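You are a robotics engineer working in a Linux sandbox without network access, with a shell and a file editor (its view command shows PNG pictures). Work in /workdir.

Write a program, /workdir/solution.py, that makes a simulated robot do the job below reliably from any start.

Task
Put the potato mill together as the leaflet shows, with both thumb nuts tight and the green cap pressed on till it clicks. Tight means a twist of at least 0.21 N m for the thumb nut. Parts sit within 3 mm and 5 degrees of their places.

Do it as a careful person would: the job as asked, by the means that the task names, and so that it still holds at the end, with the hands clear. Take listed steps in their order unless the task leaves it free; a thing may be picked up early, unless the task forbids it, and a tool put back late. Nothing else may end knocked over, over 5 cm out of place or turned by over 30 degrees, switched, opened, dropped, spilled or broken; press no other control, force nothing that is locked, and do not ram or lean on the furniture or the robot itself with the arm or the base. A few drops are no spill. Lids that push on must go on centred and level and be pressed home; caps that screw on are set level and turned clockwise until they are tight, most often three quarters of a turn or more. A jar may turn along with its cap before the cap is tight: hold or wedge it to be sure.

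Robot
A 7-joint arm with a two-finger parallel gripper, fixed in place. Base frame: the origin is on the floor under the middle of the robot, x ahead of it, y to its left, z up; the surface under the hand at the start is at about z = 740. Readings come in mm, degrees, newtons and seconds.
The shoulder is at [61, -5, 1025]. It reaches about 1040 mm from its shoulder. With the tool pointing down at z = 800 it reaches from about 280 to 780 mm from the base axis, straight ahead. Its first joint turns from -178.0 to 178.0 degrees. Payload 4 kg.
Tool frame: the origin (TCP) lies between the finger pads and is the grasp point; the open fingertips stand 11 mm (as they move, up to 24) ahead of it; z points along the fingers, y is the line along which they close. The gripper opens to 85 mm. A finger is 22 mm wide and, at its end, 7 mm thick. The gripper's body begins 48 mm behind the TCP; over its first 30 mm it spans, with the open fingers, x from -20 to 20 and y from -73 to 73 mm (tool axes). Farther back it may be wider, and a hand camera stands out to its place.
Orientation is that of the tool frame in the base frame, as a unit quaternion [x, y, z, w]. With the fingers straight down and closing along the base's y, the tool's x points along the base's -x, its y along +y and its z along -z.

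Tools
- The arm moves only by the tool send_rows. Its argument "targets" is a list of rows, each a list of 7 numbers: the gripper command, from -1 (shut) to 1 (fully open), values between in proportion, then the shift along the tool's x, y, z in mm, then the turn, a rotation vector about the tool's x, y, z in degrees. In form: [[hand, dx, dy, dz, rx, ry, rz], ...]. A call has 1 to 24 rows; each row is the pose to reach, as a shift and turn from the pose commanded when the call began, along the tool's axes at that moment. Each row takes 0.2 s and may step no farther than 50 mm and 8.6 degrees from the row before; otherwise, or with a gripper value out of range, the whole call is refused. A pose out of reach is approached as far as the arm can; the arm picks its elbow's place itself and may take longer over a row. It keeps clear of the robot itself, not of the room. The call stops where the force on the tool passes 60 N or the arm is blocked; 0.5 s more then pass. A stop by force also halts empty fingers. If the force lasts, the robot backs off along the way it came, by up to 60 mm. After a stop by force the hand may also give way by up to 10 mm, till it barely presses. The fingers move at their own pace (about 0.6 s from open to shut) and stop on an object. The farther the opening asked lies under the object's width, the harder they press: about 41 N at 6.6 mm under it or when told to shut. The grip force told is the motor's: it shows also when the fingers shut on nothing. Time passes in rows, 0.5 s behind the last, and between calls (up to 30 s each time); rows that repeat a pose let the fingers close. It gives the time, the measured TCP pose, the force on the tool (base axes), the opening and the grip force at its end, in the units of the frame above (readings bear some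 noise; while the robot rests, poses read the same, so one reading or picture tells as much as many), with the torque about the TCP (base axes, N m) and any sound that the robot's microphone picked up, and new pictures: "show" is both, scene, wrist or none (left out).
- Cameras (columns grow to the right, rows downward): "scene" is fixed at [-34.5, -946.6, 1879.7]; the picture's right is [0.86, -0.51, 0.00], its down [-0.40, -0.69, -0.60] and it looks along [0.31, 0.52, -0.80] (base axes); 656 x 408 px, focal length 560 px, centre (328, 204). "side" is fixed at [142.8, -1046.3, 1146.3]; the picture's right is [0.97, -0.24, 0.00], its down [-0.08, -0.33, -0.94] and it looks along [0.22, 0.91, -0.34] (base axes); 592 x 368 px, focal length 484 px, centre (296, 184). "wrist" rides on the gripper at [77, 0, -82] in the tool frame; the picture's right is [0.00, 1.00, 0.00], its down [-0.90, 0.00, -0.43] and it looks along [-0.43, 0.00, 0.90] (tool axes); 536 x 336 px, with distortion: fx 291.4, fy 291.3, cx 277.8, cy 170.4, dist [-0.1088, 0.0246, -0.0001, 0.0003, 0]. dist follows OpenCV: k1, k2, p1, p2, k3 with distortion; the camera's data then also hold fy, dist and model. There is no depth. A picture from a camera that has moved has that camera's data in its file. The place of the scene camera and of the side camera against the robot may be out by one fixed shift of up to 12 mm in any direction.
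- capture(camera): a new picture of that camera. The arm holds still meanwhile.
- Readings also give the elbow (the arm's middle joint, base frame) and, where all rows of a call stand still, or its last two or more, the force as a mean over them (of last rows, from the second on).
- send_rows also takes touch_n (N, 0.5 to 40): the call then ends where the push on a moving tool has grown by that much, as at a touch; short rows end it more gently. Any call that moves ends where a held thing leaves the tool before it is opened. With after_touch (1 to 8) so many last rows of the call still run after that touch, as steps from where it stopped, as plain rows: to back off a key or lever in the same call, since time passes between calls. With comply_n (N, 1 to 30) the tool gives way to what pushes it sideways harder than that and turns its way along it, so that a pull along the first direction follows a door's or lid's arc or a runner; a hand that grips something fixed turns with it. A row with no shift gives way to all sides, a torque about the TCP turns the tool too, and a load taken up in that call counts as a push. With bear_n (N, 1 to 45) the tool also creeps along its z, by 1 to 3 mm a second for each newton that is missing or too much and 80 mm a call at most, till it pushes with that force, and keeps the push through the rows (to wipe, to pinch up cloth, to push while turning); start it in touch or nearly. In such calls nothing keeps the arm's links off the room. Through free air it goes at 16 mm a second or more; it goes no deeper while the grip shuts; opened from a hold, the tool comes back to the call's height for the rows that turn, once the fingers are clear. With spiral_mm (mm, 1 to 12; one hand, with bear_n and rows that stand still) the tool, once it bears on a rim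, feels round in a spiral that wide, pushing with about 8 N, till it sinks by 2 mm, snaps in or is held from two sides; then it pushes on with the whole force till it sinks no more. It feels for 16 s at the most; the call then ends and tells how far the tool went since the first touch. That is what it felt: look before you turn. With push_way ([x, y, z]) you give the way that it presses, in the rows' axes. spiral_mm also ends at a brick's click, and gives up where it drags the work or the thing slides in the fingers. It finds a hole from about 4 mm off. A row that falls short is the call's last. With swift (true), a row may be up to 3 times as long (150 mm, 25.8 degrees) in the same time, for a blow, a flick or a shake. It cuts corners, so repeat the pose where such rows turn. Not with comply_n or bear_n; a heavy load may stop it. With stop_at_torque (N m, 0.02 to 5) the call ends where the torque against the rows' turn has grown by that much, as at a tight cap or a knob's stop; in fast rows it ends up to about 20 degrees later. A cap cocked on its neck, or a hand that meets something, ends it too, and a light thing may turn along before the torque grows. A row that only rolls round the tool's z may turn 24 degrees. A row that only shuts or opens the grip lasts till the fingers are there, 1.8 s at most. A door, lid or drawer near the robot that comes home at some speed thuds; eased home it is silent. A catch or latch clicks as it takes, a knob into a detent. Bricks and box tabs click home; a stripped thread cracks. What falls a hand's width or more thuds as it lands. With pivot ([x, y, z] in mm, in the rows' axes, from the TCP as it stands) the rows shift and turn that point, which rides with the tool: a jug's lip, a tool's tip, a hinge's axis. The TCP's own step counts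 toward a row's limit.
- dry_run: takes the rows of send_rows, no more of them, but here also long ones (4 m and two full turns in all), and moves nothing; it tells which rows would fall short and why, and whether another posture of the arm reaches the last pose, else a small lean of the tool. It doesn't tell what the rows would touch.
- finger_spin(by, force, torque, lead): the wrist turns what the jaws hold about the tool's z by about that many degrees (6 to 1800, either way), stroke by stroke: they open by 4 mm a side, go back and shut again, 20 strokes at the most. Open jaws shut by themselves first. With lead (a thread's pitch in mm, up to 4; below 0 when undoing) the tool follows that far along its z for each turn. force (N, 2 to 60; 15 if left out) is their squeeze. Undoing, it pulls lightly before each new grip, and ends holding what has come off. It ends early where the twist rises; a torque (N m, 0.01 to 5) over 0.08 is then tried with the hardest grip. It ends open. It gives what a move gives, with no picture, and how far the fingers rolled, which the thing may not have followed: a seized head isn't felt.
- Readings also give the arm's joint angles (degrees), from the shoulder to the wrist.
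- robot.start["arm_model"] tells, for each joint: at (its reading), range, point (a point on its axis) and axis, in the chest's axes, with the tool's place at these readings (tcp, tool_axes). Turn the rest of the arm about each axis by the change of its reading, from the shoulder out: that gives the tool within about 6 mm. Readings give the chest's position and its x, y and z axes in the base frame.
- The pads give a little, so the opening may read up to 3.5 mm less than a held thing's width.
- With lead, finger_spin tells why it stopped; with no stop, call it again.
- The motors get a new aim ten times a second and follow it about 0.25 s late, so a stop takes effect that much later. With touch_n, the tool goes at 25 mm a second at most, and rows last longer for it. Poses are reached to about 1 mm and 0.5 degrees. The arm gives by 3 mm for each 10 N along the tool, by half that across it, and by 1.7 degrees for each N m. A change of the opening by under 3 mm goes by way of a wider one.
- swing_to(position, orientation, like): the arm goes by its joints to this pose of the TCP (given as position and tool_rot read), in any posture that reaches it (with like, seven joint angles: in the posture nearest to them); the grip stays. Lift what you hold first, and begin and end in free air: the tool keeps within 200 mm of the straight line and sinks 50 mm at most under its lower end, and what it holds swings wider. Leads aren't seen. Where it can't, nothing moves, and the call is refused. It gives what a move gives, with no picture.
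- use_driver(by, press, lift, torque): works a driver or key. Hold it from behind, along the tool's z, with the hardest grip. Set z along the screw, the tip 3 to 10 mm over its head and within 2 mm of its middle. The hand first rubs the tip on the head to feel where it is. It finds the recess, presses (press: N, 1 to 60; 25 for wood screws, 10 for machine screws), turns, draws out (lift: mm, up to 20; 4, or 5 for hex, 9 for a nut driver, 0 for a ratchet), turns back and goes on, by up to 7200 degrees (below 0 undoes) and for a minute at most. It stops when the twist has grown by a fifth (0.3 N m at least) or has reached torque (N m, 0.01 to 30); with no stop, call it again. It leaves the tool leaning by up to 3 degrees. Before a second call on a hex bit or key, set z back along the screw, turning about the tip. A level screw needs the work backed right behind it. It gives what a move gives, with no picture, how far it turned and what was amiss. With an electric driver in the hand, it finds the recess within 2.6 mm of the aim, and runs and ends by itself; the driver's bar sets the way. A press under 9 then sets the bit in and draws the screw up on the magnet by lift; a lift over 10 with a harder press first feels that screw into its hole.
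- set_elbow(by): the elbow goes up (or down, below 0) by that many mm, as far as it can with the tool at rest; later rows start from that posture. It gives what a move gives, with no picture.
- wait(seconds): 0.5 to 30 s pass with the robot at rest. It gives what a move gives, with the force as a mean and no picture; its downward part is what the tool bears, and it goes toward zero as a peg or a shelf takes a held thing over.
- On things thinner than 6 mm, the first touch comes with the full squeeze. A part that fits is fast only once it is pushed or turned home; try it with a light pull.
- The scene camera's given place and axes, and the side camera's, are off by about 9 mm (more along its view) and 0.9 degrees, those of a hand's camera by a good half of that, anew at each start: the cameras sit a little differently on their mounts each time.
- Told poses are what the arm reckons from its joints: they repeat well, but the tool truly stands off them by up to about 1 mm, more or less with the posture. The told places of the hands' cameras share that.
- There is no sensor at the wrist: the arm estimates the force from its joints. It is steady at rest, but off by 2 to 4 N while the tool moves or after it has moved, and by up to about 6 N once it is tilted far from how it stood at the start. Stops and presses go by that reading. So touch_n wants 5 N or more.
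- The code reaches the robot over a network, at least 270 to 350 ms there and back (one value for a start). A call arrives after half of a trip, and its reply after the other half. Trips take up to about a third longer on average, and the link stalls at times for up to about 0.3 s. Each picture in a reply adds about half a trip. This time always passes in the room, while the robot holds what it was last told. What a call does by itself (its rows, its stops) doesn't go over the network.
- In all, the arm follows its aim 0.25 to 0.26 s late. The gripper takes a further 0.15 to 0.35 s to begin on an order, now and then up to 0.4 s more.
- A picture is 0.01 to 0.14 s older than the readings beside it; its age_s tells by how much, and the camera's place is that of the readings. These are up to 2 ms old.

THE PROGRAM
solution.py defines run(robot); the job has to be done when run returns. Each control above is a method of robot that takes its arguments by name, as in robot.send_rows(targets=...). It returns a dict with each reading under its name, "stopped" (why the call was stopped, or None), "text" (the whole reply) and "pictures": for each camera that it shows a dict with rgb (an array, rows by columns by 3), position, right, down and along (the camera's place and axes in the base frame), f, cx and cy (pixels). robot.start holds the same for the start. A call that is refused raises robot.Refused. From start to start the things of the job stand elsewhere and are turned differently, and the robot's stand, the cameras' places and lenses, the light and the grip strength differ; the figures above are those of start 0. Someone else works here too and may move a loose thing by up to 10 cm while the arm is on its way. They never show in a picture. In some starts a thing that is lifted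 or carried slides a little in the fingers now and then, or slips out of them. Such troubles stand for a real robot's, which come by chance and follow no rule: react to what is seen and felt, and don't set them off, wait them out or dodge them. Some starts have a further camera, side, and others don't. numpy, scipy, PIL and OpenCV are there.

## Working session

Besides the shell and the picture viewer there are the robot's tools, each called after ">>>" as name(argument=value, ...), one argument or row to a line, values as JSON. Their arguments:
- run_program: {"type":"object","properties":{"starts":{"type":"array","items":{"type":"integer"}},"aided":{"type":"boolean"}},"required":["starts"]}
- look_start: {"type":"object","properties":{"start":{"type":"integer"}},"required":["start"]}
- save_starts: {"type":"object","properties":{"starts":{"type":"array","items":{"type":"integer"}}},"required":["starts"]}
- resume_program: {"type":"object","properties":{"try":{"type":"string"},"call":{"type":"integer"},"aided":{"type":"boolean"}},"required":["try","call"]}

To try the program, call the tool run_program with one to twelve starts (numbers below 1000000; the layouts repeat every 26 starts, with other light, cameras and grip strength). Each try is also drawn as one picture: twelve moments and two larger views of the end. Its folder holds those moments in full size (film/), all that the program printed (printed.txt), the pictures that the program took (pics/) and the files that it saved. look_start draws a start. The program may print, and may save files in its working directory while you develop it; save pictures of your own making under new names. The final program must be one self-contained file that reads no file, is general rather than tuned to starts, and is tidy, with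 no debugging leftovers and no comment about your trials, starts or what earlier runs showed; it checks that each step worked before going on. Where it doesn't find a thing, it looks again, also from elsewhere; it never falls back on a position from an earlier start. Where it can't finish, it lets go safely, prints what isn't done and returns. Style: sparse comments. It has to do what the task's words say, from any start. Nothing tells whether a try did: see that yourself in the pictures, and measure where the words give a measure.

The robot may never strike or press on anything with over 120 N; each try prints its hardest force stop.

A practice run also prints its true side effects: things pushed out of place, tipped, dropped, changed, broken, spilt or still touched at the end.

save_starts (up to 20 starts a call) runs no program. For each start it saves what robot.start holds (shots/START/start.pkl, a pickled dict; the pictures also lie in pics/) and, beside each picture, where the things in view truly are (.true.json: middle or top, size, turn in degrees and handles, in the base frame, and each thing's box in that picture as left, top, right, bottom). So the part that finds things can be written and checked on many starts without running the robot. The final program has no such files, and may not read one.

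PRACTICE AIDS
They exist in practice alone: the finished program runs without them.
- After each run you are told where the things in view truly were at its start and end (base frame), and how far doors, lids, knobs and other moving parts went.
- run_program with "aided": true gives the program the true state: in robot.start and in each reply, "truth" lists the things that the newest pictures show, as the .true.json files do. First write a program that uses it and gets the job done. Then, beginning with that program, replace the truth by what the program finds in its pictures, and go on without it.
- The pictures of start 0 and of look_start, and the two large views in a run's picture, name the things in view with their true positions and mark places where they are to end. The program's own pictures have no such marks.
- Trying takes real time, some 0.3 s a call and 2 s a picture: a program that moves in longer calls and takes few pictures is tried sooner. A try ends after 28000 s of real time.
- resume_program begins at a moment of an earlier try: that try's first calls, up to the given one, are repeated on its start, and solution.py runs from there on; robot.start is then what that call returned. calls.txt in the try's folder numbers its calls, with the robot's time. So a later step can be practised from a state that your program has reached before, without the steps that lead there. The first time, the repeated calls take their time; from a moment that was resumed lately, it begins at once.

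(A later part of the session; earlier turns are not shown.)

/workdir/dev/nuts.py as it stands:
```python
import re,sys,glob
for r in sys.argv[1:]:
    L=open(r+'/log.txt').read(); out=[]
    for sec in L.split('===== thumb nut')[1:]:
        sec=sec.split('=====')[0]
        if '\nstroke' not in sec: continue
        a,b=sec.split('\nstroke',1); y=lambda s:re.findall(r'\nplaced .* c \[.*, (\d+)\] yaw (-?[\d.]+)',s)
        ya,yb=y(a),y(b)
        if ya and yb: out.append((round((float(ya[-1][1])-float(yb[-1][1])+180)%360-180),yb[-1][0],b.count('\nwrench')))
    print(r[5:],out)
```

>>> run_program(
  starts=[28,29,30,32,33,35,36,38,40,43,45,46],
  aided=true,
)

```text
start 28: the program ran to its end; ended at 1441 s after 567 calls; force stops 0; side effects: none; picture: runs/024_start28/film.png
truly, at the start (base frame, mm): mill base middle [565.0, 458.0, 821.0], turned -97.0 degrees; catch bowl middle [384.0, 765.0, 766.0], turned -84.0 degrees; mill hopper middle [572.0, 761.0, 766.0], turned -68.0 degrees; sieve disc middle [370.0, 285.0, 749.0], turned -53.0 degrees; paddle spindle middle [400.0, 556.0, 753.0], turned 177.0 degrees; brass collar middle [594.0, 44.0, 752.0], turned 61.0 degrees; black sleeve middle [820.0, 185.0, 770.0], turned -60.0 degrees; cream sleeve middle [546.0, 123.0, 776.0], turned 139.0 degrees; black sleeve middle [344.0, 81.0, 770.0], turned -15.0 degrees; cream sleeve middle [691.0, 209.0, 766.0], turned -24.0 degrees; bridge bar middle [396.0, 485.0, 746.0], turned -67.0 degrees; mill crank middle [438.0, 132.0, 765.0], turned -128.0 degrees; thumb nut middle [347.0, 128.0, 747.0], turned -106.0 degrees; thumb nut middle [307.0, 37.0, 747.0], turned 7.0 degrees; end cap middle [304.0, 502.0, 749.0], turned 21.0 degrees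; parts stand middle [567.0, 196.0, 756.0], turned -92.0 degrees
truly, at the end (base frame, mm): mill base middle [565.0, 458.0, 821.0], turned -97.0 degrees; catch bowl middle [563.0, 458.0, 784.0], turned -136.0 degrees; mill hopper middle [564.0, 458.0, 844.0], turned -97.0 degrees; sieve disc middle [564.0, 458.0, 831.0], turned -29.0 degrees; paddle spindle middle [564.0, 457.0, 872.0], turned 83.0 degrees; brass collar middle [563.0, 457.0, 865.0], turned 127.0 degrees; black sleeve middle [553.0, 364.0, 788.0], turned -46.0 degrees; cream sleeve middle [552.0, 365.0, 852.0], turned -169.0 degrees; black sleeve middle [576.0, 550.0, 788.0], turned 144.0 degrees; cream sleeve middle [577.0, 551.0, 852.0], turned -16.0 degrees; bridge bar middle [564.0, 458.0, 884.0], turned 83.0 degrees; mill crank middle [563.0, 456.0, 919.0], turned -97.0 degrees; thumb nut middle [553.0, 364.0, 897.0], turned -54.0 degrees; thumb nut middle [576.0, 551.0, 897.0], turned -166.0 degrees; end cap middle [564.0, 457.0, 919.0], turned 15.0 degrees; leaflet middle [809.0, 455.0, 873.0], turned -90.0 degrees
done

start 29: the program ran to its end; ended at 942 s after 419 calls; force stops 0; side effects: none; picture: runs/024_start29/film.png
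truly, at the start (base frame, mm): mill base middle [262.0, 555.0, 821.0], turned -96.0 degrees; catch bowl middle [-82.0, 358.0, 766.0], turned 165.0 degrees; mill hopper middle [-152.0, 588.0, 766.0], turned -178.0 degrees; sieve disc middle [378.0, 352.0, 749.0], turned 59.0 degrees; paddle spindle middle [80.0, 583.0, 788.0], turned -95.0 degrees; brass collar middle [582.0, 415.0, 752.0], turned -33.0 degrees; black sleeve middle [250.0, 375.0, 770.0], turned -157.0 degrees; cream sleeve middle [461.0, 576.0, 776.0], turned 17.0 degrees; black sleeve middle [381.0, 677.0, 770.0], turned -124.0 degrees; cream sleeve middle [512.0, 660.0, 766.0], turned -159.0 degrees; bridge bar middle [113.0, 394.0, 746.0], turned 70.0 degrees; mill crank middle [509.0, 353.0, 765.0], turned 105.0 degrees; thumb nut middle [480.0, 453.0, 747.0], turned -177.0 degrees; thumb nut middle [599.0, 352.0, 747.0], turned 97.0 degrees; end cap middle [27.0, 473.0, 749.0], turned 67.0 degrees
truly, at the end (base frame, mm): mill base middle [262.0, 555.0, 821.0], turned -96.0 degrees; catch bowl middle [264.0, 555.0, 784.0], turned 115.0 degrees; mill hopper middle [262.0, 556.0, 844.0], turned 84.0 degrees; sieve disc middle [263.0, 556.0, 831.0], turned 85.0 degrees; paddle spindle middle [262.0, 555.0, 872.0], turned -96.0 degrees; brass collar middle [262.0, 556.0, 865.0], turned -24.0 degrees; black sleeve middle [252.0, 462.0, 788.0], turned -133.0 degrees; cream sleeve middle [272.0, 648.0, 852.0], turned -2.0 degrees; black sleeve middle [272.0, 649.0, 788.0], turned -133.0 degrees; cream sleeve middle [252.0, 461.0, 852.0], turned -119.0 degrees; bridge bar middle [262.0, 554.0, 884.0], turned 84.0 degrees; mill crank middle [262.0, 555.0, 919.0], turned 84.0 degrees; thumb nut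 middle [272.0, 648.0, 897.0], turned 175.0 degrees; thumb nut middle [252.0, 461.0, 897.0], turned 75.0 degrees; end cap middle [261.0, 554.0, 919.0], turned 61.0 degrees; leaflet middle [242.0, 808.0, 873.0], turned 0.0 degrees
thumb nut: the grip missed it
done

start 30: the program ran to its end; ended at 799 s after 337 calls; force stops 0; side effects: none; picture: runs/024_start30/film.png
truly, at the start (base frame, mm): mill base middle [416.0, 333.0, 821.0], turned -39.0 degrees; catch bowl middle [103.0, 405.0, 766.0], turned -58.0 degrees; mill hopper middle [188.0, 597.0, 766.0], turned 137.0 degrees; sieve disc middle [395.0, 115.0, 749.0], turned 143.0 degrees; paddle spindle middle [294.0, 226.0, 799.0], turned -139.0 degrees; brass collar middle [507.0, 117.0, 752.0], turned 128.0 degrees; black sleeve middle [250.0, 336.0, 770.0], turned -63.0 degrees; cream sleeve middle [522.0, 407.0, 766.0], turned 20.0 degrees; black sleeve middle [777.0, 272.0, 770.0], turned -147.0 degrees; cream sleeve middle [612.0, -12.0, 766.0], turned -132.0 degrees; bridge bar middle [262.0, 256.0, 746.0], turned -45.0 degrees; mill crank middle [821.0, 176.0, 765.0], turned -126.0 degrees; thumb nut middle [503.0, -39.0, 747.0], turned -53.0 degrees; thumb nut middle [609.0, 63.0, 747.0], turned -124.0 degrees; end cap middle [360.0, 533.0, 749.0], turned 63.0 degrees; parts stand middle [631.0, 186.0, 756.0], turned -45.0 degrees
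truly, at the end (base frame, mm): mill base middle [416.0, 333.0, 821.0], turned -39.0 degrees; catch bowl middle [416.0, 333.0, 784.0], turned -170.0 degrees; mill hopper middle [415.0, 333.0, 844.0], turned 141.0 degrees; sieve disc middle [415.0, 333.0, 831.0], turned -179.0 degrees; paddle spindle middle [415.0, 333.0, 873.0], turned 138.0 degrees; brass collar middle [507.0, 117.0, 752.0], turned 128.0 degrees; black sleeve middle [342.0, 392.0, 788.0], turned -59.0 degrees; cream sleeve middle [343.0, 391.0, 852.0], turned 148.0 degrees; black sleeve middle [489.0, 275.0, 788.0], turned -94.0 degrees; cream sleeve middle [498.0, 427.0, 749.0], turned -115.0 degrees; bridge bar middle [262.0, 256.0, 746.0], turned -45.0 degrees; mill crank middle [821.0, 176.0, 765.0], turned -126.0 degrees; thumb nut middle [503.0, -39.0, 747.0], turned -53.0 degrees; thumb nut middle [609.0, 63.0, 747.0], turned -124.0 degrees; end cap middle [360.0, 533.0, 749.0], turned 63.0 degrees; leaflet middle [598.0, 532.0, 873.0], turned -42.0 degrees
hopper: it slipped out of the fingers
cream sleeve: it slipped out of the fingers
cream sleeve: it slipped out of the fingers
cream sleeve: it slipped out of the fingers
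failed no grip was found for it

start 32: the program ran to its end; ended at 982 s after 429 calls; force stops 0; side effects: none; picture: runs/024_start32/film.png
truly, at the start (base frame, mm): mill base middle [47.0, 468.0, 821.0], turned -9.0 degrees; catch bowl middle [-192.0, 389.0, 766.0], turned -45.0 degrees; mill hopper middle [-302.0, 601.0, 766.0], turned 9.0 degrees; sieve disc middle [270.0, 305.0, 749.0], turned 40.0 degrees; paddle spindle middle [-23.0, 617.0, 788.0], turned -169.0 degrees; brass collar middle [482.0, 428.0, 752.0], turned 15.0 degrees; black sleeve middle [126.0, 599.0, 770.0], turned -132.0 degrees; cream sleeve middle [-17.0, 349.0, 766.0], turned 157.0 degrees; black sleeve middle [252.0, 499.0, 780.0], turned -114.0 degrees; cream sleeve middle [177.0, 598.0, 766.0], turned -67.0 degrees; bridge bar middle [68.0, 292.0, 746.0], turned 176.0 degrees; mill crank middle [416.0, 339.0, 765.0], turned -179.0 degrees; thumb nut middle [417.0, 273.0, 747.0], turned 40.0 degrees; thumb nut middle [223.0, 414.0, 747.0], turned 117.0 degrees; end cap middle [67.0, 620.0, 749.0], turned -77.0 degrees; leaflet middle [45.0, 759.0, 873.0], turned 0.0 degrees
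truly, at the end (base frame, mm): mill base middle [46.0, 468.0, 821.0], turned -8.0 degrees; catch bowl middle [47.0, 470.0, 784.0], turned 7.0 degrees; mill hopper middle [46.0, 468.0, 844.0], turned -9.0 degrees; sieve disc middle [47.0, 468.0, 831.0], turned 61.0 degrees; paddle spindle middle [47.0, 468.0, 872.0], turned 172.0 degrees; brass collar middle [47.0, 468.0, 865.0], turned 37.0 degrees; black sleeve middle [140.0, 454.0, 788.0], turned -64.0 degrees; cream sleeve middle [139.0, 455.0, 852.0], turned -31.0 degrees; black sleeve middle [-46.0, 481.0, 788.0], turned -88.0 degrees; cream sleeve middle [-46.0, 482.0, 852.0], turned 14.0 degrees; bridge bar middle [47.0, 467.0, 884.0], turned 172.0 degrees; mill crank middle [49.0, 467.0, 919.0], turned -9.0 degrees; thumb nut middle [139.0, 454.0, 897.0], turned -16.0 degrees; thumb nut middle [-46.0, 482.0, 897.0], turned -164.0 degrees; end cap middle [48.0, 468.0, 918.0], turned -129.0 degrees; leaflet middle [45.0, 759.0, 873.0], turned 0.0 degrees
thumb nut: the grip missed it
done

start 33: the program ran to its end; ended at 925 s after 419 calls; force stops 0; side effects: none; picture: runs/024_start33/film.png
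truly, at the start (base frame, mm): mill base middle [551.0, 347.0, 821.0], turned -45.0 degrees; catch bowl middle [272.0, 451.0, 766.0], turned -165.0 degrees; mill hopper middle [374.0, 606.0, 766.0], turned -53.0 degrees; sieve disc middle [569.0, 111.0, 749.0], turned -154.0 degrees; paddle spindle middle [731.0, 343.0, 788.0], turned -22.0 degrees; brass collar middle [725.0, -79.0, 752.0], turned 134.0 degrees; black sleeve middle [689.0, 131.0, 780.0], turned 52.0 degrees; cream sleeve middle [630.0, 23.0, 766.0], turned 57.0 degrees; black sleeve middle [800.0, 233.0, 770.0], turned -8.0 degrees; cream sleeve middle [665.0, -6.0, 766.0], turned 119.0 degrees; bridge bar middle [441.0, 250.0, 746.0], turned 143.0 degrees; mill crank middle [781.0, 2.0, 765.0], turned -142.0 degrees; thumb nut middle [919.0, 124.0, 747.0], turned 113.0 degrees; thumb nut middle [666.0, 67.0, 747.0], turned 139.0 degrees; end cap middle [361.0, 236.0, 749.0], turned -163.0 degrees
truly, at the end (base frame, mm): mill base middle [551.0, 346.0, 821.0], turned -45.0 degrees; catch bowl middle [551.0, 345.0, 784.0], turned 91.0 degrees; mill hopper middle [551.0, 346.0, 844.0], turned -45.0 degrees; sieve disc middle [551.0, 347.0, 831.0], turned -122.0 degrees; paddle spindle middle [551.0, 347.0, 872.0], turned -46.0 degrees; brass collar middle [550.0, 347.0, 865.0], turned 118.0 degrees; black sleeve middle [485.0, 413.0, 788.0], turned 73.0 degrees; cream sleeve middle [617.0, 280.0, 852.0], turned 28.0 degrees; black sleeve middle [617.0, 280.0, 788.0], turned 25.0 degrees; cream sleeve middle [485.0, 413.0, 852.0], turned 104.0 degrees; bridge bar middle [551.0, 346.0, 884.0], turned 135.0 degrees; mill crank middle [550.0, 348.0, 919.0], turned 134.0 degrees; thumb nut middle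 [618.0, 280.0, 897.0], turned 132.0 degrees; thumb nut middle [485.0, 413.0, 897.0], turned 64.0 degrees; end cap middle [550.0, 347.0, 918.0], turned -178.0 degrees; leaflet middle [745.0, 540.0, 873.0], turned -45.0 degrees
hopper: it is not where it was
done

start 35: the program ran to its end; ended at 1157 s after 506 calls; force stops 0; side effects: none; picture: runs/024_start35/film.png
truly, at the start (base frame, mm): mill base middle [112.0, 601.0, 821.0], turned -5.0 degrees; catch bowl middle [-161.0, 396.0, 766.0], turned 110.0 degrees; mill hopper middle [-164.0, 578.0, 766.0], turned 2.0 degrees; sieve disc middle [370.0, 400.0, 749.0], turned 0.0 degrees; paddle spindle middle [540.0, 509.0, 788.0], turned -153.0 degrees; brass collar middle [146.0, 719.0, 752.0], turned 69.0 degrees; black sleeve middle [289.0, 531.0, 770.0], turned -164.0 degrees; cream sleeve middle [431.0, 556.0, 766.0], turned -66.0 degrees; black sleeve middle [514.0, 770.0, 770.0], turned -128.0 degrees; cream sleeve middle [371.0, 668.0, 776.0], turned 43.0 degrees; bridge bar middle [65.0, 422.0, 746.0], turned -27.0 degrees; mill crank middle [403.0, 514.0, 765.0], turned 2.0 degrees; thumb nut middle [205.0, 433.0, 747.0], turned -115.0 degrees; thumb nut middle [280.0, 407.0, 747.0], turned 49.0 degrees; end cap middle [278.0, 470.0, 749.0], turned -40.0 degrees; parts stand middle [413.0, 652.0, 756.0], turned 4.0 degrees
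truly, at the end (base frame, mm): mill base middle [112.0, 600.0, 821.0], turned -5.0 degrees; catch bowl middle [113.0, 599.0, 784.0], turned 15.0 degrees; mill hopper middle [111.0, 601.0, 844.0], turned -5.0 degrees; sieve disc middle [112.0, 600.0, 831.0], turned 41.0 degrees; paddle spindle middle [112.0, 600.0, 872.0], turned 177.0 degrees; brass collar middle [113.0, 600.0, 865.0], turned 79.0 degrees; black sleeve middle [18.0, 609.0, 788.0], turned -123.0 degrees; cream sleeve middle [18.0, 608.0, 852.0], turned -10.0 degrees; black sleeve middle [206.0, 593.0, 788.0], turned -43.0 degrees; cream sleeve middle [206.0, 593.0, 852.0], turned -20.0 degrees; bridge bar middle [112.0, 601.0, 884.0], turned 175.0 degrees; mill crank middle [114.0, 601.0, 919.0], turned -3.0 degrees; thumb nut middle [206.0, 593.0, 897.0], turned 153.0 degrees; thumb nut middle [18.0, 608.0, 897.0], turned 116.0 degrees; end cap middle [113.0, 600.0, 919.0], turned -15.0 degrees; leaflet middle [118.0, 866.0, 873.0], turned 0.0 degrees
hopper: it slipped out of the fingers
hopper: it slipped out of the fingers
hopper: it slipped out of the fingers
spindle: it slipped out of the fingers
done

start 36: the program ran to its end; ended at 1196 s after 515 calls; force stops 0; side effects: none; picture: runs/024_start36/film.png
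truly, at the start (base frame, mm): mill base middle [191.0, 483.0, 821.0], turned 14.0 degrees; catch bowl middle [-108.0, 314.0, 766.0], turned 118.0 degrees; mill hopper middle [-147.0, 645.0, 766.0], turned -94.0 degrees; sieve disc middle [393.0, 303.0, 749.0], turned -13.0 degrees; paddle spindle middle [319.0, 423.0, 749.0], turned -71.0 degrees; brass collar middle [622.0, 470.0, 752.0], turned -131.0 degrees; black sleeve middle [325.0, 596.0, 749.0], turned 92.0 degrees; cream sleeve middle [434.0, 466.0, 776.0], turned 178.0 degrees; black sleeve middle [264.0, 276.0, 770.0], turned 121.0 degrees; cream sleeve middle [542.0, 471.0, 776.0], turned 170.0 degrees; bridge bar middle [136.0, 336.0, 746.0], turned -178.0 degrees; mill crank middle [507.0, 417.0, 765.0], turned 5.0 degrees; thumb nut middle [507.0, 281.0, 747.0], turned 155.0 degrees; thumb nut middle [533.0, 344.0, 747.0], turned -111.0 degrees; end cap middle [-161.0, 484.0, 749.0], turned -73.0 degrees
truly, at the end (base frame, mm): mill base middle [191.0, 483.0, 821.0], turned 14.0 degrees; catch bowl middle [191.0, 481.0, 784.0], turned 11.0 degrees; mill hopper middle [191.0, 483.0, 844.0], turned -166.0 degrees; sieve disc middle [191.0, 484.0, 831.0], turned 47.0 degrees; paddle spindle middle [191.0, 484.0, 872.0], turned -169.0 degrees; brass collar middle [191.0, 484.0, 865.0], turned -117.0 degrees; black sleeve middle [99.0, 461.0, 788.0], turned 95.0 degrees; cream sleeve middle [100.0, 461.0, 852.0], turned 116.0 degrees; black sleeve middle [282.0, 505.0, 788.0], turned 140.0 degrees; cream sleeve middle [282.0, 505.0, 852.0], turned 125.0 degrees; bridge bar middle [191.0, 483.0, 884.0], turned -167.0 degrees; mill crank middle [192.0, 485.0, 919.0], turned 11.0 degrees; thumb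 nut middle [99.0, 461.0, 897.0], turned 49.0 degrees; thumb nut middle [282.0, 505.0, 897.0], turned -155.0 degrees; end cap middle [191.0, 484.0, 918.0], turned -90.0 degrees; leaflet middle [183.0, 729.0, 873.0], turned 2.0 degrees
spindle: it slipped out of the fingers
done

start 38: the program ran to its end; ended at 1609 s after 714 calls; force stops 0; side effects: none; picture: runs/024_start38/film.png
truly, at the start (base frame, mm): mill base middle [518.0, -142.0, 821.0], turned -3.0 degrees; catch bowl middle [331.0, 207.0, 766.0], turned 174.0 degrees; mill hopper middle [548.0, 267.0, 766.0], turned 16.0 degrees; sieve disc middle [363.0, -296.0, 749.0], turned 177.0 degrees; paddle spindle middle [580.0, -274.0, 798.0], turned 163.0 degrees; brass collar middle [457.0, -499.0, 752.0], turned 103.0 degrees; black sleeve middle [346.0, -103.0, 770.0], turned 121.0 degrees; cream sleeve middle [363.0, -214.0, 766.0], turned -168.0 degrees; black sleeve middle [391.0, -443.0, 770.0], turned -60.0 degrees; cream sleeve middle [419.0, -376.0, 766.0], turned -171.0 degrees; bridge bar middle [288.0, -51.0, 746.0], turned -91.0 degrees; mill crank middle [690.0, -449.0, 765.0], turned 168.0 degrees; thumb nut middle [242.0, -317.0, 747.0], turned 140.0 degrees; thumb nut middle [315.0, -425.0, 747.0], turned -27.0 degrees; end cap middle [342.0, -168.0, 749.0], turned -136.0 degrees; leaflet middle [759.0, -95.0, 873.0], turned -90.0 degrees
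truly, at the end (base frame, mm): mill base middle [518.0, -142.0, 821.0], turned -3.0 degrees; catch bowl middle [519.0, -144.0, 784.0], turned 106.0 degrees; mill hopper middle [519.0, -142.0, 844.0], turned -3.0 degrees; sieve disc middle [518.0, -142.0, 831.0], turned -163.0 degrees; paddle spindle middle [517.0, -142.0, 872.0], turned 178.0 degrees; brass collar middle [517.0, -142.0, 865.0], turned 57.0 degrees; black sleeve middle [612.0, -148.0, 788.0], turned 102.0 degrees; cream sleeve middle [611.0, -147.0, 852.0], turned -114.0 degrees; black sleeve middle [424.0, -136.0, 788.0], turned -18.0 degrees; cream sleeve middle [424.0, -136.0, 852.0], turned -143.0 degrees; bridge bar middle [517.0, -142.0, 884.0], turned -4.0 degrees; mill crank middle [515.0, -142.0, 919.0], turned 178.0 degrees; thumb nut middle [612.0, -147.0, 897.0], turned 112.0 degrees; thumb nut middle [424.0, -137.0, 897.0], turned -92.0 degrees; end cap middle [532.0, -140.0, 916.0], turned -157.0 degrees; parts stand middle [527.0, -365.0, 756.0], turned -90.0 degrees
hopper: it is not where it was
sieve disc: it slipped out of the fingers
thumb nut: it slipped out of the fingers
cap: it did not click
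cap: it did not click
failed it was not found

start 40: the program ran to its end; ended at 1078 s after 457 calls; force stops 0; side effects: none; picture: runs/024_start40/film.png
truly, at the start (base frame, mm): mill base middle [84.0, 603.0, 821.0], turned -1.0 degrees; catch bowl middle [-191.0, 403.0, 766.0], turned 4.0 degrees; mill hopper middle [-260.0, 620.0, 766.0], turned 136.0 degrees; sieve disc middle [287.0, 410.0, 749.0], turned 0.0 degrees; paddle spindle middle [203.0, 415.0, 788.0], turned -103.0 degrees; brass collar middle [522.0, 521.0, 752.0], turned 123.0 degrees; black sleeve middle [387.0, 534.0, 770.0], turned -34.0 degrees; cream sleeve middle [235.0, 573.0, 766.0], turned -26.0 degrees; black sleeve middle [467.0, 366.0, 770.0], turned -90.0 degrees; cream sleeve middle [489.0, 770.0, 766.0], turned -160.0 degrees; bridge bar middle [5.0, 471.0, 746.0], turned -15.0 degrees; mill crank middle [510.0, 638.0, 765.0], turned -86.0 degrees; thumb nut middle [147.0, 436.0, 747.0], turned 107.0 degrees; thumb nut middle [401.0, 476.0, 747.0], turned -111.0 degrees; end cap middle [-78.0, 572.0, 749.0], turned -78.0 degrees; parts stand middle [365.0, 627.0, 756.0], turned 0.0 degrees
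truly, at the end (base frame, mm): mill base middle [84.0, 602.0, 821.0], turned -1.0 degrees; catch bowl middle [85.0, 602.0, 784.0], turned -88.0 degrees; mill hopper middle [83.0, 602.0, 844.0], turned 179.0 degrees; sieve disc middle [83.0, 602.0, 831.0], turned 66.0 degrees; paddle spindle middle [83.0, 602.0, 872.0], turned -1.0 degrees; brass collar middle [83.0, 602.0, 865.0], turned 148.0 degrees; black sleeve middle [177.0, 601.0, 788.0], turned -24.0 degrees; cream sleeve middle [177.0, 601.0, 852.0], turned -26.0 degrees; black sleeve middle [-11.0, 604.0, 788.0], turned -109.0 degrees; cream sleeve middle [-10.0, 604.0, 852.0], turned 124.0 degrees; bridge bar middle [84.0, 603.0, 884.0], turned 179.0 degrees; mill crank middle [85.0, 603.0, 919.0], turned 0.0 degrees; thumb nut middle [178.0, 601.0, 897.0], turned 20.0 degrees; thumb nut middle [-10.0, 604.0, 897.0], turned -40.0 degrees; end cap middle [84.0, 602.0, 919.0], turned -154.0 degrees; leaflet middle [119.0, 812.0, 873.0], turned 2.0 degrees
hopper: the grip missed it
done

start 43: the program ran to its end; ended at 1282 s after 521 calls; force stops 0; side effects: none; picture: runs/024_start43/film.png
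truly, at the start (base frame, mm): mill base middle [173.0, 654.0, 821.0], turned -178.0 degrees; catch bowl middle [-150.0, 471.0, 766.0], turned -77.0 degrees; mill hopper middle [-185.0, 664.0, 766.0], turned -1.0 degrees; sieve disc middle [318.0, 428.0, 749.0], turned 2.0 degrees; paddle spindle middle [216.0, 394.0, 788.0], turned 137.0 degrees; brass collar middle [493.0, 504.0, 752.0], turned -48.0 degrees; black sleeve middle [464.0, 724.0, 770.0], turned -19.0 degrees; cream sleeve middle [522.0, 451.0, 766.0], turned 60.0 degrees; black sleeve middle [435.0, 506.0, 770.0], turned 24.0 degrees; cream sleeve middle [474.0, 429.0, 766.0], turned 135.0 degrees; bridge bar middle [60.0, 467.0, 746.0], turned 32.0 degrees; mill crank middle [330.0, 514.0, 765.0], turned 6.0 degrees; thumb nut middle [421.0, 432.0, 747.0], turned 120.0 degrees; thumb nut middle [450.0, 362.0, 747.0], turned -46.0 degrees; end cap middle [-2.0, 689.0, 749.0], turned 84.0 degrees
truly, at the end (base frame, mm): mill base middle [173.0, 655.0, 821.0], turned -178.0 degrees; catch bowl middle [173.0, 653.0, 784.0], turned 175.0 degrees; mill hopper middle [173.0, 654.0, 844.0], turned 2.0 degrees; sieve disc middle [173.0, 655.0, 831.0], turned 35.0 degrees; paddle spindle middle [173.0, 655.0, 872.0], turned -177.0 degrees; brass collar middle [173.0, 655.0, 865.0], turned -16.0 degrees; black sleeve middle [79.0, 651.0, 788.0], turned -6.0 degrees; cream sleeve middle [80.0, 651.0, 852.0], turned -52.0 degrees; black sleeve middle [267.0, 658.0, 788.0], turned 83.0 degrees; cream sleeve middle [267.0, 658.0, 852.0], turned 108.0 degrees; bridge bar middle [173.0, 654.0, 884.0], turned 2.0 degrees; mill crank middle [175.0, 656.0, 919.0], turned 3.0 degrees; thumb nut middle [267.0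, 658.0, 897.0], turned 80.0 degrees; thumb nut middle [79.0, 651.0, 897.0], turned -162.0 degrees; end cap middle [174.0, 656.0, 919.0], turned 26.0 degrees; leaflet middle [152.0, 865.0, 873.0], turned 1.0 degrees
done

start 45: the program ran to its end; ended at 951 s after 406 calls; force stops 0; side effects: none; picture: runs/024_start45/film.png
truly, at the start (base frame, mm): mill base middle [196.0, 533.0, 821.0], turned -4.0 degrees; catch bowl middle [-111.0, 379.0, 766.0], turned 122.0 degrees; mill hopper middle [-162.0, 620.0, 766.0], turned 136.0 degrees; sieve disc middle [425.0, 392.0, 749.0], turned -4.0 degrees; paddle spindle middle [465.0, 532.0, 798.0], turned -111.0 degrees; brass collar middle [370.0, 472.0, 752.0], turned -164.0 degrees; black sleeve middle [170.0, 682.0, 770.0], turned -94.0 degrees; cream sleeve middle [572.0, 428.0, 766.0], turned -105.0 degrees; black sleeve middle [300.0, 669.0, 770.0], turned -14.0 degrees; cream sleeve middle [621.0, 400.0, 766.0], turned 49.0 degrees; bridge bar middle [135.0, 389.0, 746.0], turned -18.0 degrees; mill crank middle [629.0, 553.0, 765.0], turned 93.0 degrees; thumb nut middle [522.0, 413.0, 747.0], turned -155.0 degrees; thumb nut middle [316.0, 335.0, 747.0], turned -1.0 degrees; end cap middle [81.0, 310.0, 749.0], turned -113.0 degrees
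truly, at the end (base frame, mm): mill base middle [196.0, 532.0, 821.0], turned -4.0 degrees; catch bowl middle [196.0, 532.0, 784.0], turned 13.0 degrees; mill hopper middle [195.0, 532.0, 844.0], turned 176.0 degrees; sieve disc middle [196.0, 533.0, 831.0], turned 40.0 degrees; paddle spindle middle [195.0, 532.0, 872.0], turned -2.0 degrees; brass collar middle [195.0, 532.0, 865.0], turned -151.0 degrees; black sleeve middle [289.0, 527.0, 788.0], turned -93.0 degrees; cream sleeve middle [102.0, 538.0, 852.0], turned -107.0 degrees; black sleeve middle [103.0, 538.0, 788.0], turned 0.0 degrees; cream sleeve middle [289.0, 526.0, 852.0], turned -57.0 degrees; bridge bar middle [195.0, 532.0, 884.0], turned 176.0 degrees; mill crank middle [192.0, 531.0, 919.0], turned 178.0 degrees; thumb nut middle [102.0, 538.0, 897.0], turned 140.0 degrees; thumb nut middle [290.0, 526.0, 897.0], turned -81.0 degrees; end cap middle [193.0, 532.0, 918.0], turned 154.0 degrees; leaflet middle [195.0, 809.0, 873.0], turned 0.0 degrees
done

start 46: the program ran to its end; ended at 1222 s after 512 calls; force stops 0; side effects: none; picture: runs/024_start46/film.png
truly, at the start (base frame, mm): mill base middle [195.0, 553.0, 821.0], turned 9.0 degrees; catch bowl middle [-110.0, 407.0, 766.0], turned -111.0 degrees; mill hopper middle [-133.0, 642.0, 766.0], turned 105.0 degrees; sieve disc middle [393.0, 317.0, 749.0], turned 20.0 degrees; paddle spindle middle [532.0, 712.0, 788.0], turned -160.0 degrees; brass collar middle [280.0, 397.0, 752.0], turned -78.0 degrees; black sleeve middle [600.0, 384.0, 770.0], turned -149.0 degrees; cream sleeve middle [609.0, 548.0, 766.0], turned -63.0 degrees; black sleeve middle [633.0, 751.0, 770.0], turned 150.0 degrees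; cream sleeve middle [550.0, 371.0, 766.0], turned -94.0 degrees; bridge bar middle [141.0, 388.0, 746.0], turned 5.0 degrees; mill crank middle [575.0, 469.0, 765.0], turned -18.0 degrees; thumb nut middle [501.0, 390.0, 747.0], turned 43.0 degrees; thumb nut middle [366.0, 443.0, 747.0], turned -120.0 degrees; end cap middle [-1.0, 344.0, 749.0], turned 130.0 degrees
truly, at the end (base frame, mm): mill base middle [195.0, 553.0, 821.0], turned 9.0 degrees; catch bowl middle [195.0, 552.0, 784.0], turned 154.0 degrees; mill hopper middle [194.0, 553.0, 844.0], turned 9.0 degrees; sieve disc middle [193.0, 554.0, 831.0], turned 76.0 degrees; paddle spindle middle [194.0, 554.0, 872.0], turned -172.0 degrees; brass collar middle [193.0, 553.0, 865.0], turned -20.0 degrees; black sleeve middle [288.0, 567.0, 788.0], turned -91.0 degrees; cream sleeve middle [102.0, 539.0, 852.0], turned -97.0 degrees; black sleeve middle [102.0, 538.0, 788.0], turned -132.0 degrees; cream sleeve middle [287.0, 568.0, 852.0], turned -161.0 degrees; bridge bar middle [194.0, 553.0, 884.0], turned 9.0 degrees; mill crank middle [196.0, 555.0, 919.0], turned 8.0 degrees; thumb nut middle [288.0, 567.0, 897.0], turned -1.0 degrees; thumb nut middle [102.0, 539.0, 897.0], turned 175.0 degrees; end cap middle [195.0, 554.0, 918.0], turned 134.0 degrees; leaflet middle [203.0, 801.0, 873.0], turned 2.0 degrees
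done
```

```bash
cd /workdir; python dev/nuts.py runs/024_*; sed -n '/===== cap/,$p' runs/024_start38/log.txt | cut -c1-330 | head -90
```

```text
024_start28 [(31, '897', 18), (31, '897', 18)]
024_start29 [(31, '897', 3), (32, '897', 3)]
024_start30 []
024_start32 [(33, '897', 4), (33, '897', 4)]
024_start33 [(31, '897', 3), (25, '897', 3)]
024_start35 [(31, '897', 3), (23, '897', 3)]
024_start36 [(28, '897', 4), (28, '897', 3)]
024_start38 [(31, '897', 18), (26, '897', 6)]
024_start40 [(27, '897', 3), (35, '897', 11)]
024_start43 [(28, '897', 18), (28, '897', 18)]
024_start45 [(33, '897', 3), (32, '897', 3)]
024_start46 [(23, '897', 4), (28, '897', 7)]
===== cap 517 1201
plan [('cap', -12, 4)] 0
  #518 send_rows {'n': 1, 'to': [-0.2, 0.0, 0.0, 0.0, 0.0, 0.0, 0.0]} t 1204.3 p [501.7, -142.7, 982.0] F [-3, -1, 1] w 33.6 q [-21, 17, 0, 100, -5, 52, 20]  
  #519 send_rows {'n': 3, 'to': [-0.2, 7.9, -0.1, -38.1, 0.0, 0.0, 0.0]} t 1205.8 p [501.3, -142.8, 1020.9] F [-1, 0, 0] w 33.6 q [-21, 15, 0, 95, -4, 59, 20]  
  #520 swing_to {} t 1210.7 p [337.6, -185.0, 1021.0] F [-2, -2, 1] w 33.6 q [-39, 9, 5, 102, -12, 75, -57]  
  #521 send_rows {'n': 7, 'to': [-0.2, 40.2, -0.2, 188.9, 0.1, 0.1, -0.1]} t 1213.0 p [337.0, -184.4, 827.2] F [-2, -1, 0] w 33.6 q [-44, 28, 0, 121, -17, 39, -47]  
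  #522 capture wrist
pick cap lean -12.0 cost 4.43 support 0.79 moved 0.36 TRUE-est [0.2, -0.7, 0.0] c [342, -168, 749] yaw -136.0/75 tilt 0/0.0
  #523 send_rows {'n': 3, 'to': [-0.2, -0.1, 0.4, 31.6, 0.0, 0.0, -0.0]} t 1214.9 p [339.3, -178.6, 796.7] F [-3, -2, 2] w 33.6 q [-44, 32, -1, 123, -19, 33, -46]  
  #524 send_rows {'touch_n': 9, 'n': 9, 'to': [-0.2, -0.3, 1.1, 28.4, 0.0, 0.0, 0.1]} t 1217.5 p [339.8, -172.3, 769.2] F [-3, 0, 2] w 33.6 q [-44, 36, -2, 124, -21, 27, -44]  
  #525 send_rows {'n': 1, 'to': [-1.0, 0.0, 0.0, 0.0, 0.0, 0.0, 0.0]} t 1219.1 p [339.8, -172.3, 769.2] F [-4, 0, 2] w 19.6 q [-44, 36, -2, 124, -21, 27, -44]  
width 19.6 20
  #526 send_rows {'n': 5, 'to': [-1.0, -7.3, 0.0, -34.2, 0.0, 0.0, 0.0]} t 1220.9 p [340.1, -172.2, 804.3] F [-4, 0, 1] w 19.6 q [-42, 30, 0, 123, -19, 33, -46]  
  #527 send_rows {'n': 10, 'to': [-1.0, -44.5, -0.3, -210.3, 0.0, 0.0, 0.0]} t 1224.0 p [338.9, -171.6, 1019.4] F [-3, 1, -1] w 19.6 q [-38, 8, 5, 104, -12, 73, -58]  
  #528 swing_to {} t 1228.8 p [499.4, -141.6, 1018.8] F [-2, -1, -1] w 19.6 q [-17, 31, -1, 71, 3, 90, 12]  
  #529 send_rows {'n': 3, 'to': [-1.0, 10.0, 0.2, 46.6, -0.0, -0.0, 0.2]} t 1230.2 p [499.3, -141.9, 971.4] F [-2, -1, 3] w 19.6 q [-17, 33, -1, 77, 3, 82, 12]  
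  #530 capture wrist
in hand 0.65 0.65 shift [-0.19, 0.91, -0.06] turn [0.03, 0.05, -0.01] TRUE-est [-0.5, 0.2, 0.6] c [495, -141, 952] yaw -33.0/177 tilt 1/0.2
mate [59, 40] [0.79, 0.18, 0.0] [0.36, 0.79, -1.15] TRUE-est [-2.6, 0.2, -0.4] c [517, -142, 872] yaw 177.0/-3 tilt 1/0.8
  #531 send_rows {'n': 4, 'to': [-1.0, 26.3, -0.4, 5.1, -0.1, -0.1, 0.1]} t 1232.7 p [524.1, -142.9, 961.1] F [-4, -2, 2] w 19.6 q [-16, 36, 0, 72, 3, 83, 11]  
  #532 capture wrist
in hand 0.74 0.74 shift [-0.11, -0.01, 0.05] turn [0.01, 0.05, -0.0] TRUE-est [-1.1, -0.5, 0.2] c [519, -143, 941] yaw -33.0/176 tilt 1/0.2
mate [109, 74] [0.67, 0.45, 0.0] [0.4, 0.48, -2.16] TRUE-est [-3.7, 0.1, -0.4] c [517, -142, 872] yaw 177.0/-5 tilt 1/1.3
  #533 send_rows {'n': 3, 'to': [-1.0, 3.0, -0.2, 7.4, 0.1, -0.0, -0.3]} t 1234.9 p [525.5, -143.0, 953.5] F [-3, -3, 3] w 19.6 q [-16, 37, 0, 72, 3, 82, 11]  
  #534 send_rows {'touch_n': 10, 'n': 9, 'to': [-1.0, 2.3, -0.2, 11.0, 0.3, -0.0, 0.1]} t 1237.5 p [526.7, -142.9, 946.9] F [-2, -2, 10] w 19.6 q [-16, 37, 0, 73, 3, 81, 11]  
  #535 send_rows {'touch_n': 12, 'n': 5, 'to': [-1.0, 0.1, 0.0, 6.8, -0.1, -0.3, 0.1]} t 1239.3 p [527.0, -142.7, 943.0] F [1, -1, 15] w 19.2 q [-16, 38, 0, 73, 3, 81, 11]  
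down left 2.76 rise 11.5 [1.53, 0.16] [1.0, -0.9, 15.1]
  #536 send_rows {'n': 1, 'to': [-0.2, 0.0, 0.0, 0.0, 0.0, 0.0, 0.0]} t 1241.6 p [526.5, -142.8, 943.2] F [-2, -1, 2] w 34.0 q [-16, 38, 0, 73, 3, 81, 11]  
  #537 send_rows {'n': 4, 'to': [-0.2, -0.0, 0.0, -20.0, 0.0, 0.0, 0.0]} t 1243.2 p [528.2, -142.8, 955.2] F [-2, 0, 1] w 34.0 q [-16, 37, 0, 71, 3, 83, 11]  
  #538 send_rows {'n': 4, 'to': [-0.2, -0.0, 0.0, -40.0, 0.0, 0.0, 0.0]} t 1244.8 p [537.0, -143.4, 993.7] F [-1, 0, 1] w 34.0 q [-16, 37, 0, 65, 3, 90, 12]  
  #539 send_rows {'n': 1, 'to': [-1.0, 0.0, 0.0, 0.0, 0.0, 0.0, 0.0]} t 1246.3 p [536.9, -143.5, 993.5] F [-1, 0, 1] w 0.0 q [-16, 37, 0, 65, 3, 90, 12]  
  #540 send_rows {'n': 4, 'to': [-1.0, -11.7, 0.8, 17.6, 1.7, 12.2, 14.8]} t 1247.9 p [521.4, -143.1, 979.3] F [-2, -1, 1] w 0.0 q [-16, 27, 2, 84, -1, 70, 0]  
  #541 send_rows {'touch_n': 8, 'n': 14, 'to': [-1.0, 0.5, 0.3, 31.5, -0.2, 0.3, -0.4]} t 1251.5 p [522.5, -143.8, 947.5] F [-4, 1, 2] w 0.0 q [-16, 28, 2, 88, -1, 64, 0]  
  #542 send_rows {'n': 8, 'to': [-1.0, 0.2, -0.2, -60.0, 0.0, 0.0, 0.0]} t 1253.9 p [522.5, -143.6, 1007.7] F [-4, 0, 2] w 0.0 q [-16, 25, 2, 81, -1, 74, 0]  
  #543 send_rows {'n': 1, 'to': [-1.0, 0.0, 0.0, 0.0, 0.0, 0.0, 0.0]} t 1254.9 p [522.5, -143.6, 1007.5] F [-4, 0, 2] w 0.0 q [-16, 25, 2, 81, -1, 74, 0]  
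  #544 send_rows {'n': 2, 'to': [-1.0, -0.9, 0.2, 28.7, -0.2, -0.1, 0.3]} t 1256.2 p [521.6, -143.0, 978.7] F [-2, 0, 3] w 0.0 q [-16, 27, 2, 84, -1, 69, 0]  
  #545 send_rows {'touch_n': 8, 'n': 14, 'to': [-1.0, 0.2, 0.1, 30.9, 0.4, 0.0, 0.3]} t 1259.8 p [521.6, -144.1, 948.0] F [-1, 0, 2] w 0.0 q [-16, 28, 2, 87, -1, 64, 0]  
  #546 send_rows {'n': 8, 'to': [-1.0, 0.0, 0.1, -60.0, 0.0, 0.0, 0.0]} t 1262.3 p [521.4, -143.9, 1008.3] F [-1, 0, 1] w 0.0 q [-16, 25, 2, 81, -1, 74, 0]  
  #547 send_rows {'n': 1, 'to': [-1.0, 0.0, 0.0, 0.0, 0.0, 0.0, 0.0]} t 1263.3 p [521.4, -143.9, 1008.3] F [-1, 0, 0] w 0.0 q [-16, 25, 2, 81, -1, 74, 0]  
  #548 send_rows {'n': 2, 'to': [-1.0, 0.1, -0.6, 29.5, 0.1, 0.1, -0.1]} t 1264.7 p [521.7, -143.7, 978.1] F [-2, -2, 0] w 0.0 q [-16, 27, 2, 84, -1, 69, 0]  
  #549 send_rows {'touch_n': 8, 'n': 14, 'to': [-1.0, -0.0, -0.3, 30.3, 0.1, 0.2, -0.1]} t 1268.2 p [521.8, -143.0, 948.6] F [-1, -1, 0] w 0.0 q [-16, 28, 2, 88, -2, 64, 0]  
  #550 send_rows {'n': 8, 'to': [-1.0, 0.2, -0.4, -60.0, 0.0, 0.0, 0.0]} t 1270.7 p [522.3, -142.8, 1008.8] F [-2, -2, -1] w 0.0 q [-16, 25, 2, 81, -2, 74, 0]  
TROUBLE it did not click
  #551 send_rows {'n': 1, 'to': [-0.2, 0.0, 0.0, 0.0, 0.0, 0.0, 0.0]} t 1272.1 p [522.3, -142.8, 1008.5] F [-2, -2, 0] w 34.0 q [-16, 25, 2, 81, -2, 74, 0]  
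  #552 send_rows {'n': 2, 'to': [-0.2, 0.0, 0.0, 0.0, 0.0, 0.0, 0.0]} t 1273.4 p [522.3, -142.8, 1008.5] F [-2, -1, 0] w 34.0 q [-16, 25, 2, 81, -2, 74, 0]  
  #553 send_rows {'n': 1, 'to': [-1.0, 0.0, 0.0, 0.0, 0.0, 0.0, 0.0]} t 1274.8 p [522.3, -142.8, 1008.5] F [-2, -1, 0] w 0.0 q [-16, 25, 2, 81, -2, 74, 0]  
  #554 swing_to {} t 1278.8 p [501.6, -35.3, 990.3] F [1, 0, 2] w 0.0 q [18, 12, 1, 115, 46, 47, -56]  
  #555 capture wrist
  #556 send_rows {'n': 5, 'to': [-1.0, -63.3, 90.0, -3.7, 16.0, 11.6, 16.0]} t 1281.2 p [422.2, -111.8, 998.7] F [-1, 2, 2] w 0.0 q [7, -9, 20, 140, 39, 10, -42]  
  #557 capture wrist
  #558 send_rows {'n': 5, 'to': [-1.0, 38.2, 93.1, 42.4, 15.0, -13.2, 15.7]} t 1284.2 p [445.8, -217.6, 990.4] F [-2, 1, 2] w 0.0 q [71, -32, 98, 117, 11, 34, -1]  
  #559 capture wrist
base now [0.45, -0.81, 0.0] TRUE-est [0.0, -0.6, 0.1] c [518, -142, 821] yaw -3.0/177 tilt 0/0.1
seated? [0.26, 0.37, 0.54] 0.1
perched? 13.49 0.57 TRUE-est [-0.2, 0.0, -3.0] c [543, -143, 915] yaw -160.0/-180 tilt 176/15.1
found cap [22.55, 0.69] TRUE-est [-0.3, -0.0, -2.9] c [543, -143, 915] yaw -160.0/0 tilt 176/5.6
  #560 send_rows {'n': 1, 'to': [-1.0, 0.0, 0.0, 0.0, 0.0, 0.0, 0.0]} t 1288.7 p [445.9, -217.4, 990.2] F [-2, 0, 2] w 0.0 q [71, -32, 98, 117, 11, 34, -1]  
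  #561 send_rows {'n': 4, 'to': [-1.0, 67.7, -18.4, 60.2, -9.6, -14.9, 13.3]} t 1290.5 p [536.4, -228.3, 974.6] F [-3, 0, 1] w 0.0 q [111, -37, 125, 88, 18, 59, -25]  
  #562 capture wrist
  #563 swing_to {} t 1298.1 p [616.6, -146.1, 979.1] F [-2, -1, 0] w 0.0 q [-13, 39, 2, 63, 0, 78, 8]  
  #564 capture wrist
  #565 swing_to {} t 1301.4 p [545.2, -56.1, 973.8] F [-1, 0, 2] w 0.0 q [0, 18, -2, 102, 20, 46, 13]  
  #566 capture wrist
  #567 swing_to {} t 1304.0 p [508.9, -136.2, 1104.4] F [1, 2, 1] w 0.0 q [-14, 4, 5, 98, -3, 53, 6]  
  #568 capture wrist
base now [0.13, 0.0, 0.0] TRUE-est [-0.1, -0.6, 0.1] c [518, -142, 821] yaw -3.0/177 tilt 0/0.1
found cap [22.67, 0.72] TRUE-est [-0.5, 0.1, -2.9] c [543, -143, 915] yaw -160.0/0 tilt 176/5.6
plan [('cap', 0, 6)] 0
  #569 send_rows {'n': 1, 'to': [-0.2, 0.0, 0.0, 0.0, 0.0, 0.0, 0.0]} t 1308.4 p [509.0, -136.3, 1104.0] F [0, 3, 1] w 34.0 q [-14, 4, 5, 98, -3, 53, 6]  
  #570 send_rows {'n': 5, 'to': [-0.2, -21.9, -1.1, 108.9, 2.5, -20.0, -13.9]} t 1310.3 p [536.5, -141.6, 995.5] F [-2, -2, 2] w 34.0 q [-17, 24, -1, 86, 0, 65, 17]  
  #571 capture wrist
pick cap lean 0.0 cost 5.96 support 0.65 moved 0.44 TRUE-est [-0.1, -0.1, -2.9] c [543, -143, 915] yaw -160.0/-180 tilt 176/5.6
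  #572 send_rows {'n': 3, 'to': [-0.2, -0.6, 0.6, 31.8, -0.2, 0.1, -0.3]} t 1312.1 p [537.8, -142.7, 964.3] F [-2, -1, 3] w 34.0 q [-17, 26, -1, 89, 0, 60, 17]  
  #573 send_rows {'touch_n': 9, 'n': 9, 'to': [-0.2, 1.0, 0.3, 28.6, -0.2, -0.0, 0.3]} t 1314.8 p [541.3, -143.8, 936.4] F [-1, -1, 2] w 34.0 q [-17, 28, 0, 91, 0, 56, 17]  
  #574 send_rows {'n': 1, 'to': [-1.0, 0.0, 0.0, 0.0, 0.0, 0.0, 0.0]} t 1316.4 p [541.3, -143.8, 936.5] F [-1, -1, 2] w 18.4 q [-17, 28, 0, 91, 0, 56, 16]  
width 18.4 20
  #575 send_rows {'n': 7, 'to': [-1.0, 4.3, 1.4, -48.2, 0.0, 0.0, 0.0]} t 1318.6 p [542.0, -144.2, 985.1] F [-2, -2, -1] w 18.4 q [-17, 25, 0, 86, 0, 64, 17]  
  #576 send_rows {'n': 3, 'to': [-1.0, -43.3, -1.7, 11.6, 1.4, -5.5, 3.6]} t 1320.0 p [499.2, -142.6, 968.5] F [-1, 0, 1] w 18.4 q [-18, 25, 1, 90, 0, 66, 15]  
  #577 capture wrist
in hand 0.7 0.7 shift [-0.12, 0.78, -0.24] turn [0.04, -0.04, -0.0] TRUE-est [0.1, 0.2, -2.9] c [500, -142, 947] yaw -162.0/177 tilt 179/0.2
mate [70, 48] [-0.57, 0.45, 0.0] [-0.12, -0.44, 3.16] TRUE-est [-3.3, 0.3, -0.4] c [517, -142, 872] yaw 178.0/-2 tilt 2/0.9
  #578 send_rows {'n': 3, 'to': [-1.0, 21.0, -0.9, 9.0, -0.2, -0.1, 0.3]} t 1322.3 p [520.4, -143.2, 959.5] F [-3, -1, 2] w 18.4 q [-17, 28, 1, 86, 0, 66, 14]  
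  #579 capture wrist
in hand 0.73 0.73 shift [0.0, -0.02, 0.01] turn [0.01, -0.07, -0.0] TRUE-est [-0.0, -0.5, -2.8] c [521, -143, 938] yaw -162.0/176 tilt 179/0.1
mate [84, 60] [0.48, 0.06, 0.0] [-0.25, 0.18, -1.01] TRUE-est [-4.0, 0.1, -0.4] c [517, -142, 872] yaw 178.0/-3 tilt 2/1.0
  #580 send_rows {'n': 3, 'to': [-1.0, 0.6, -0.5, 7.9, -0.1, 0.1, -0.2]} t 1324.5 p [521.8, -142.4, 952.2] F [-3, 0, 2] w 18.4 q [-17, 28, 1, 87, 0, 65, 14]  
  #581 send_rows {'touch_n': 10, 'n': 9, 'to': [-1.0, -0.8, 0.4, 11.6, -0.1, -0.0, -0.2]} t 1326.8 p [521.4, -142.5, 950.2] F [-2, 0, 2] w 18.4 q [-16, 28, 1, 88, 0, 64, 14] stopped in row 7: the force on the tool changed by as much as was asked; the commanded pose now lies on the row's line, as far along as the tool got 
down left 11.56 rise 11.5 [0.45, 0.3] [-2.1, -0.4, 2.0]
  #582 send_rows {'n': 3, 'to': [-1.0, 0.0, 0.1, -9.4, 0.0, 0.0, 0.0]} t 1328.2 p [521.2, -142.4, 959.4] F [-2, -1, 0] w 18.4 q [-16, 28, 1, 87, 0, 66, 14]  
  #583 send_rows {'n': 2, 'to': [-1.0, -0.2, 0.4, -0.2, 0.3, -0.2, 0.3]} t 1329.4 p [521.3, -142.6, 959.4] F [-2, -2, 1] w 18.4 q [-17, 28, 1, 86, 0, 66, 14]  
```

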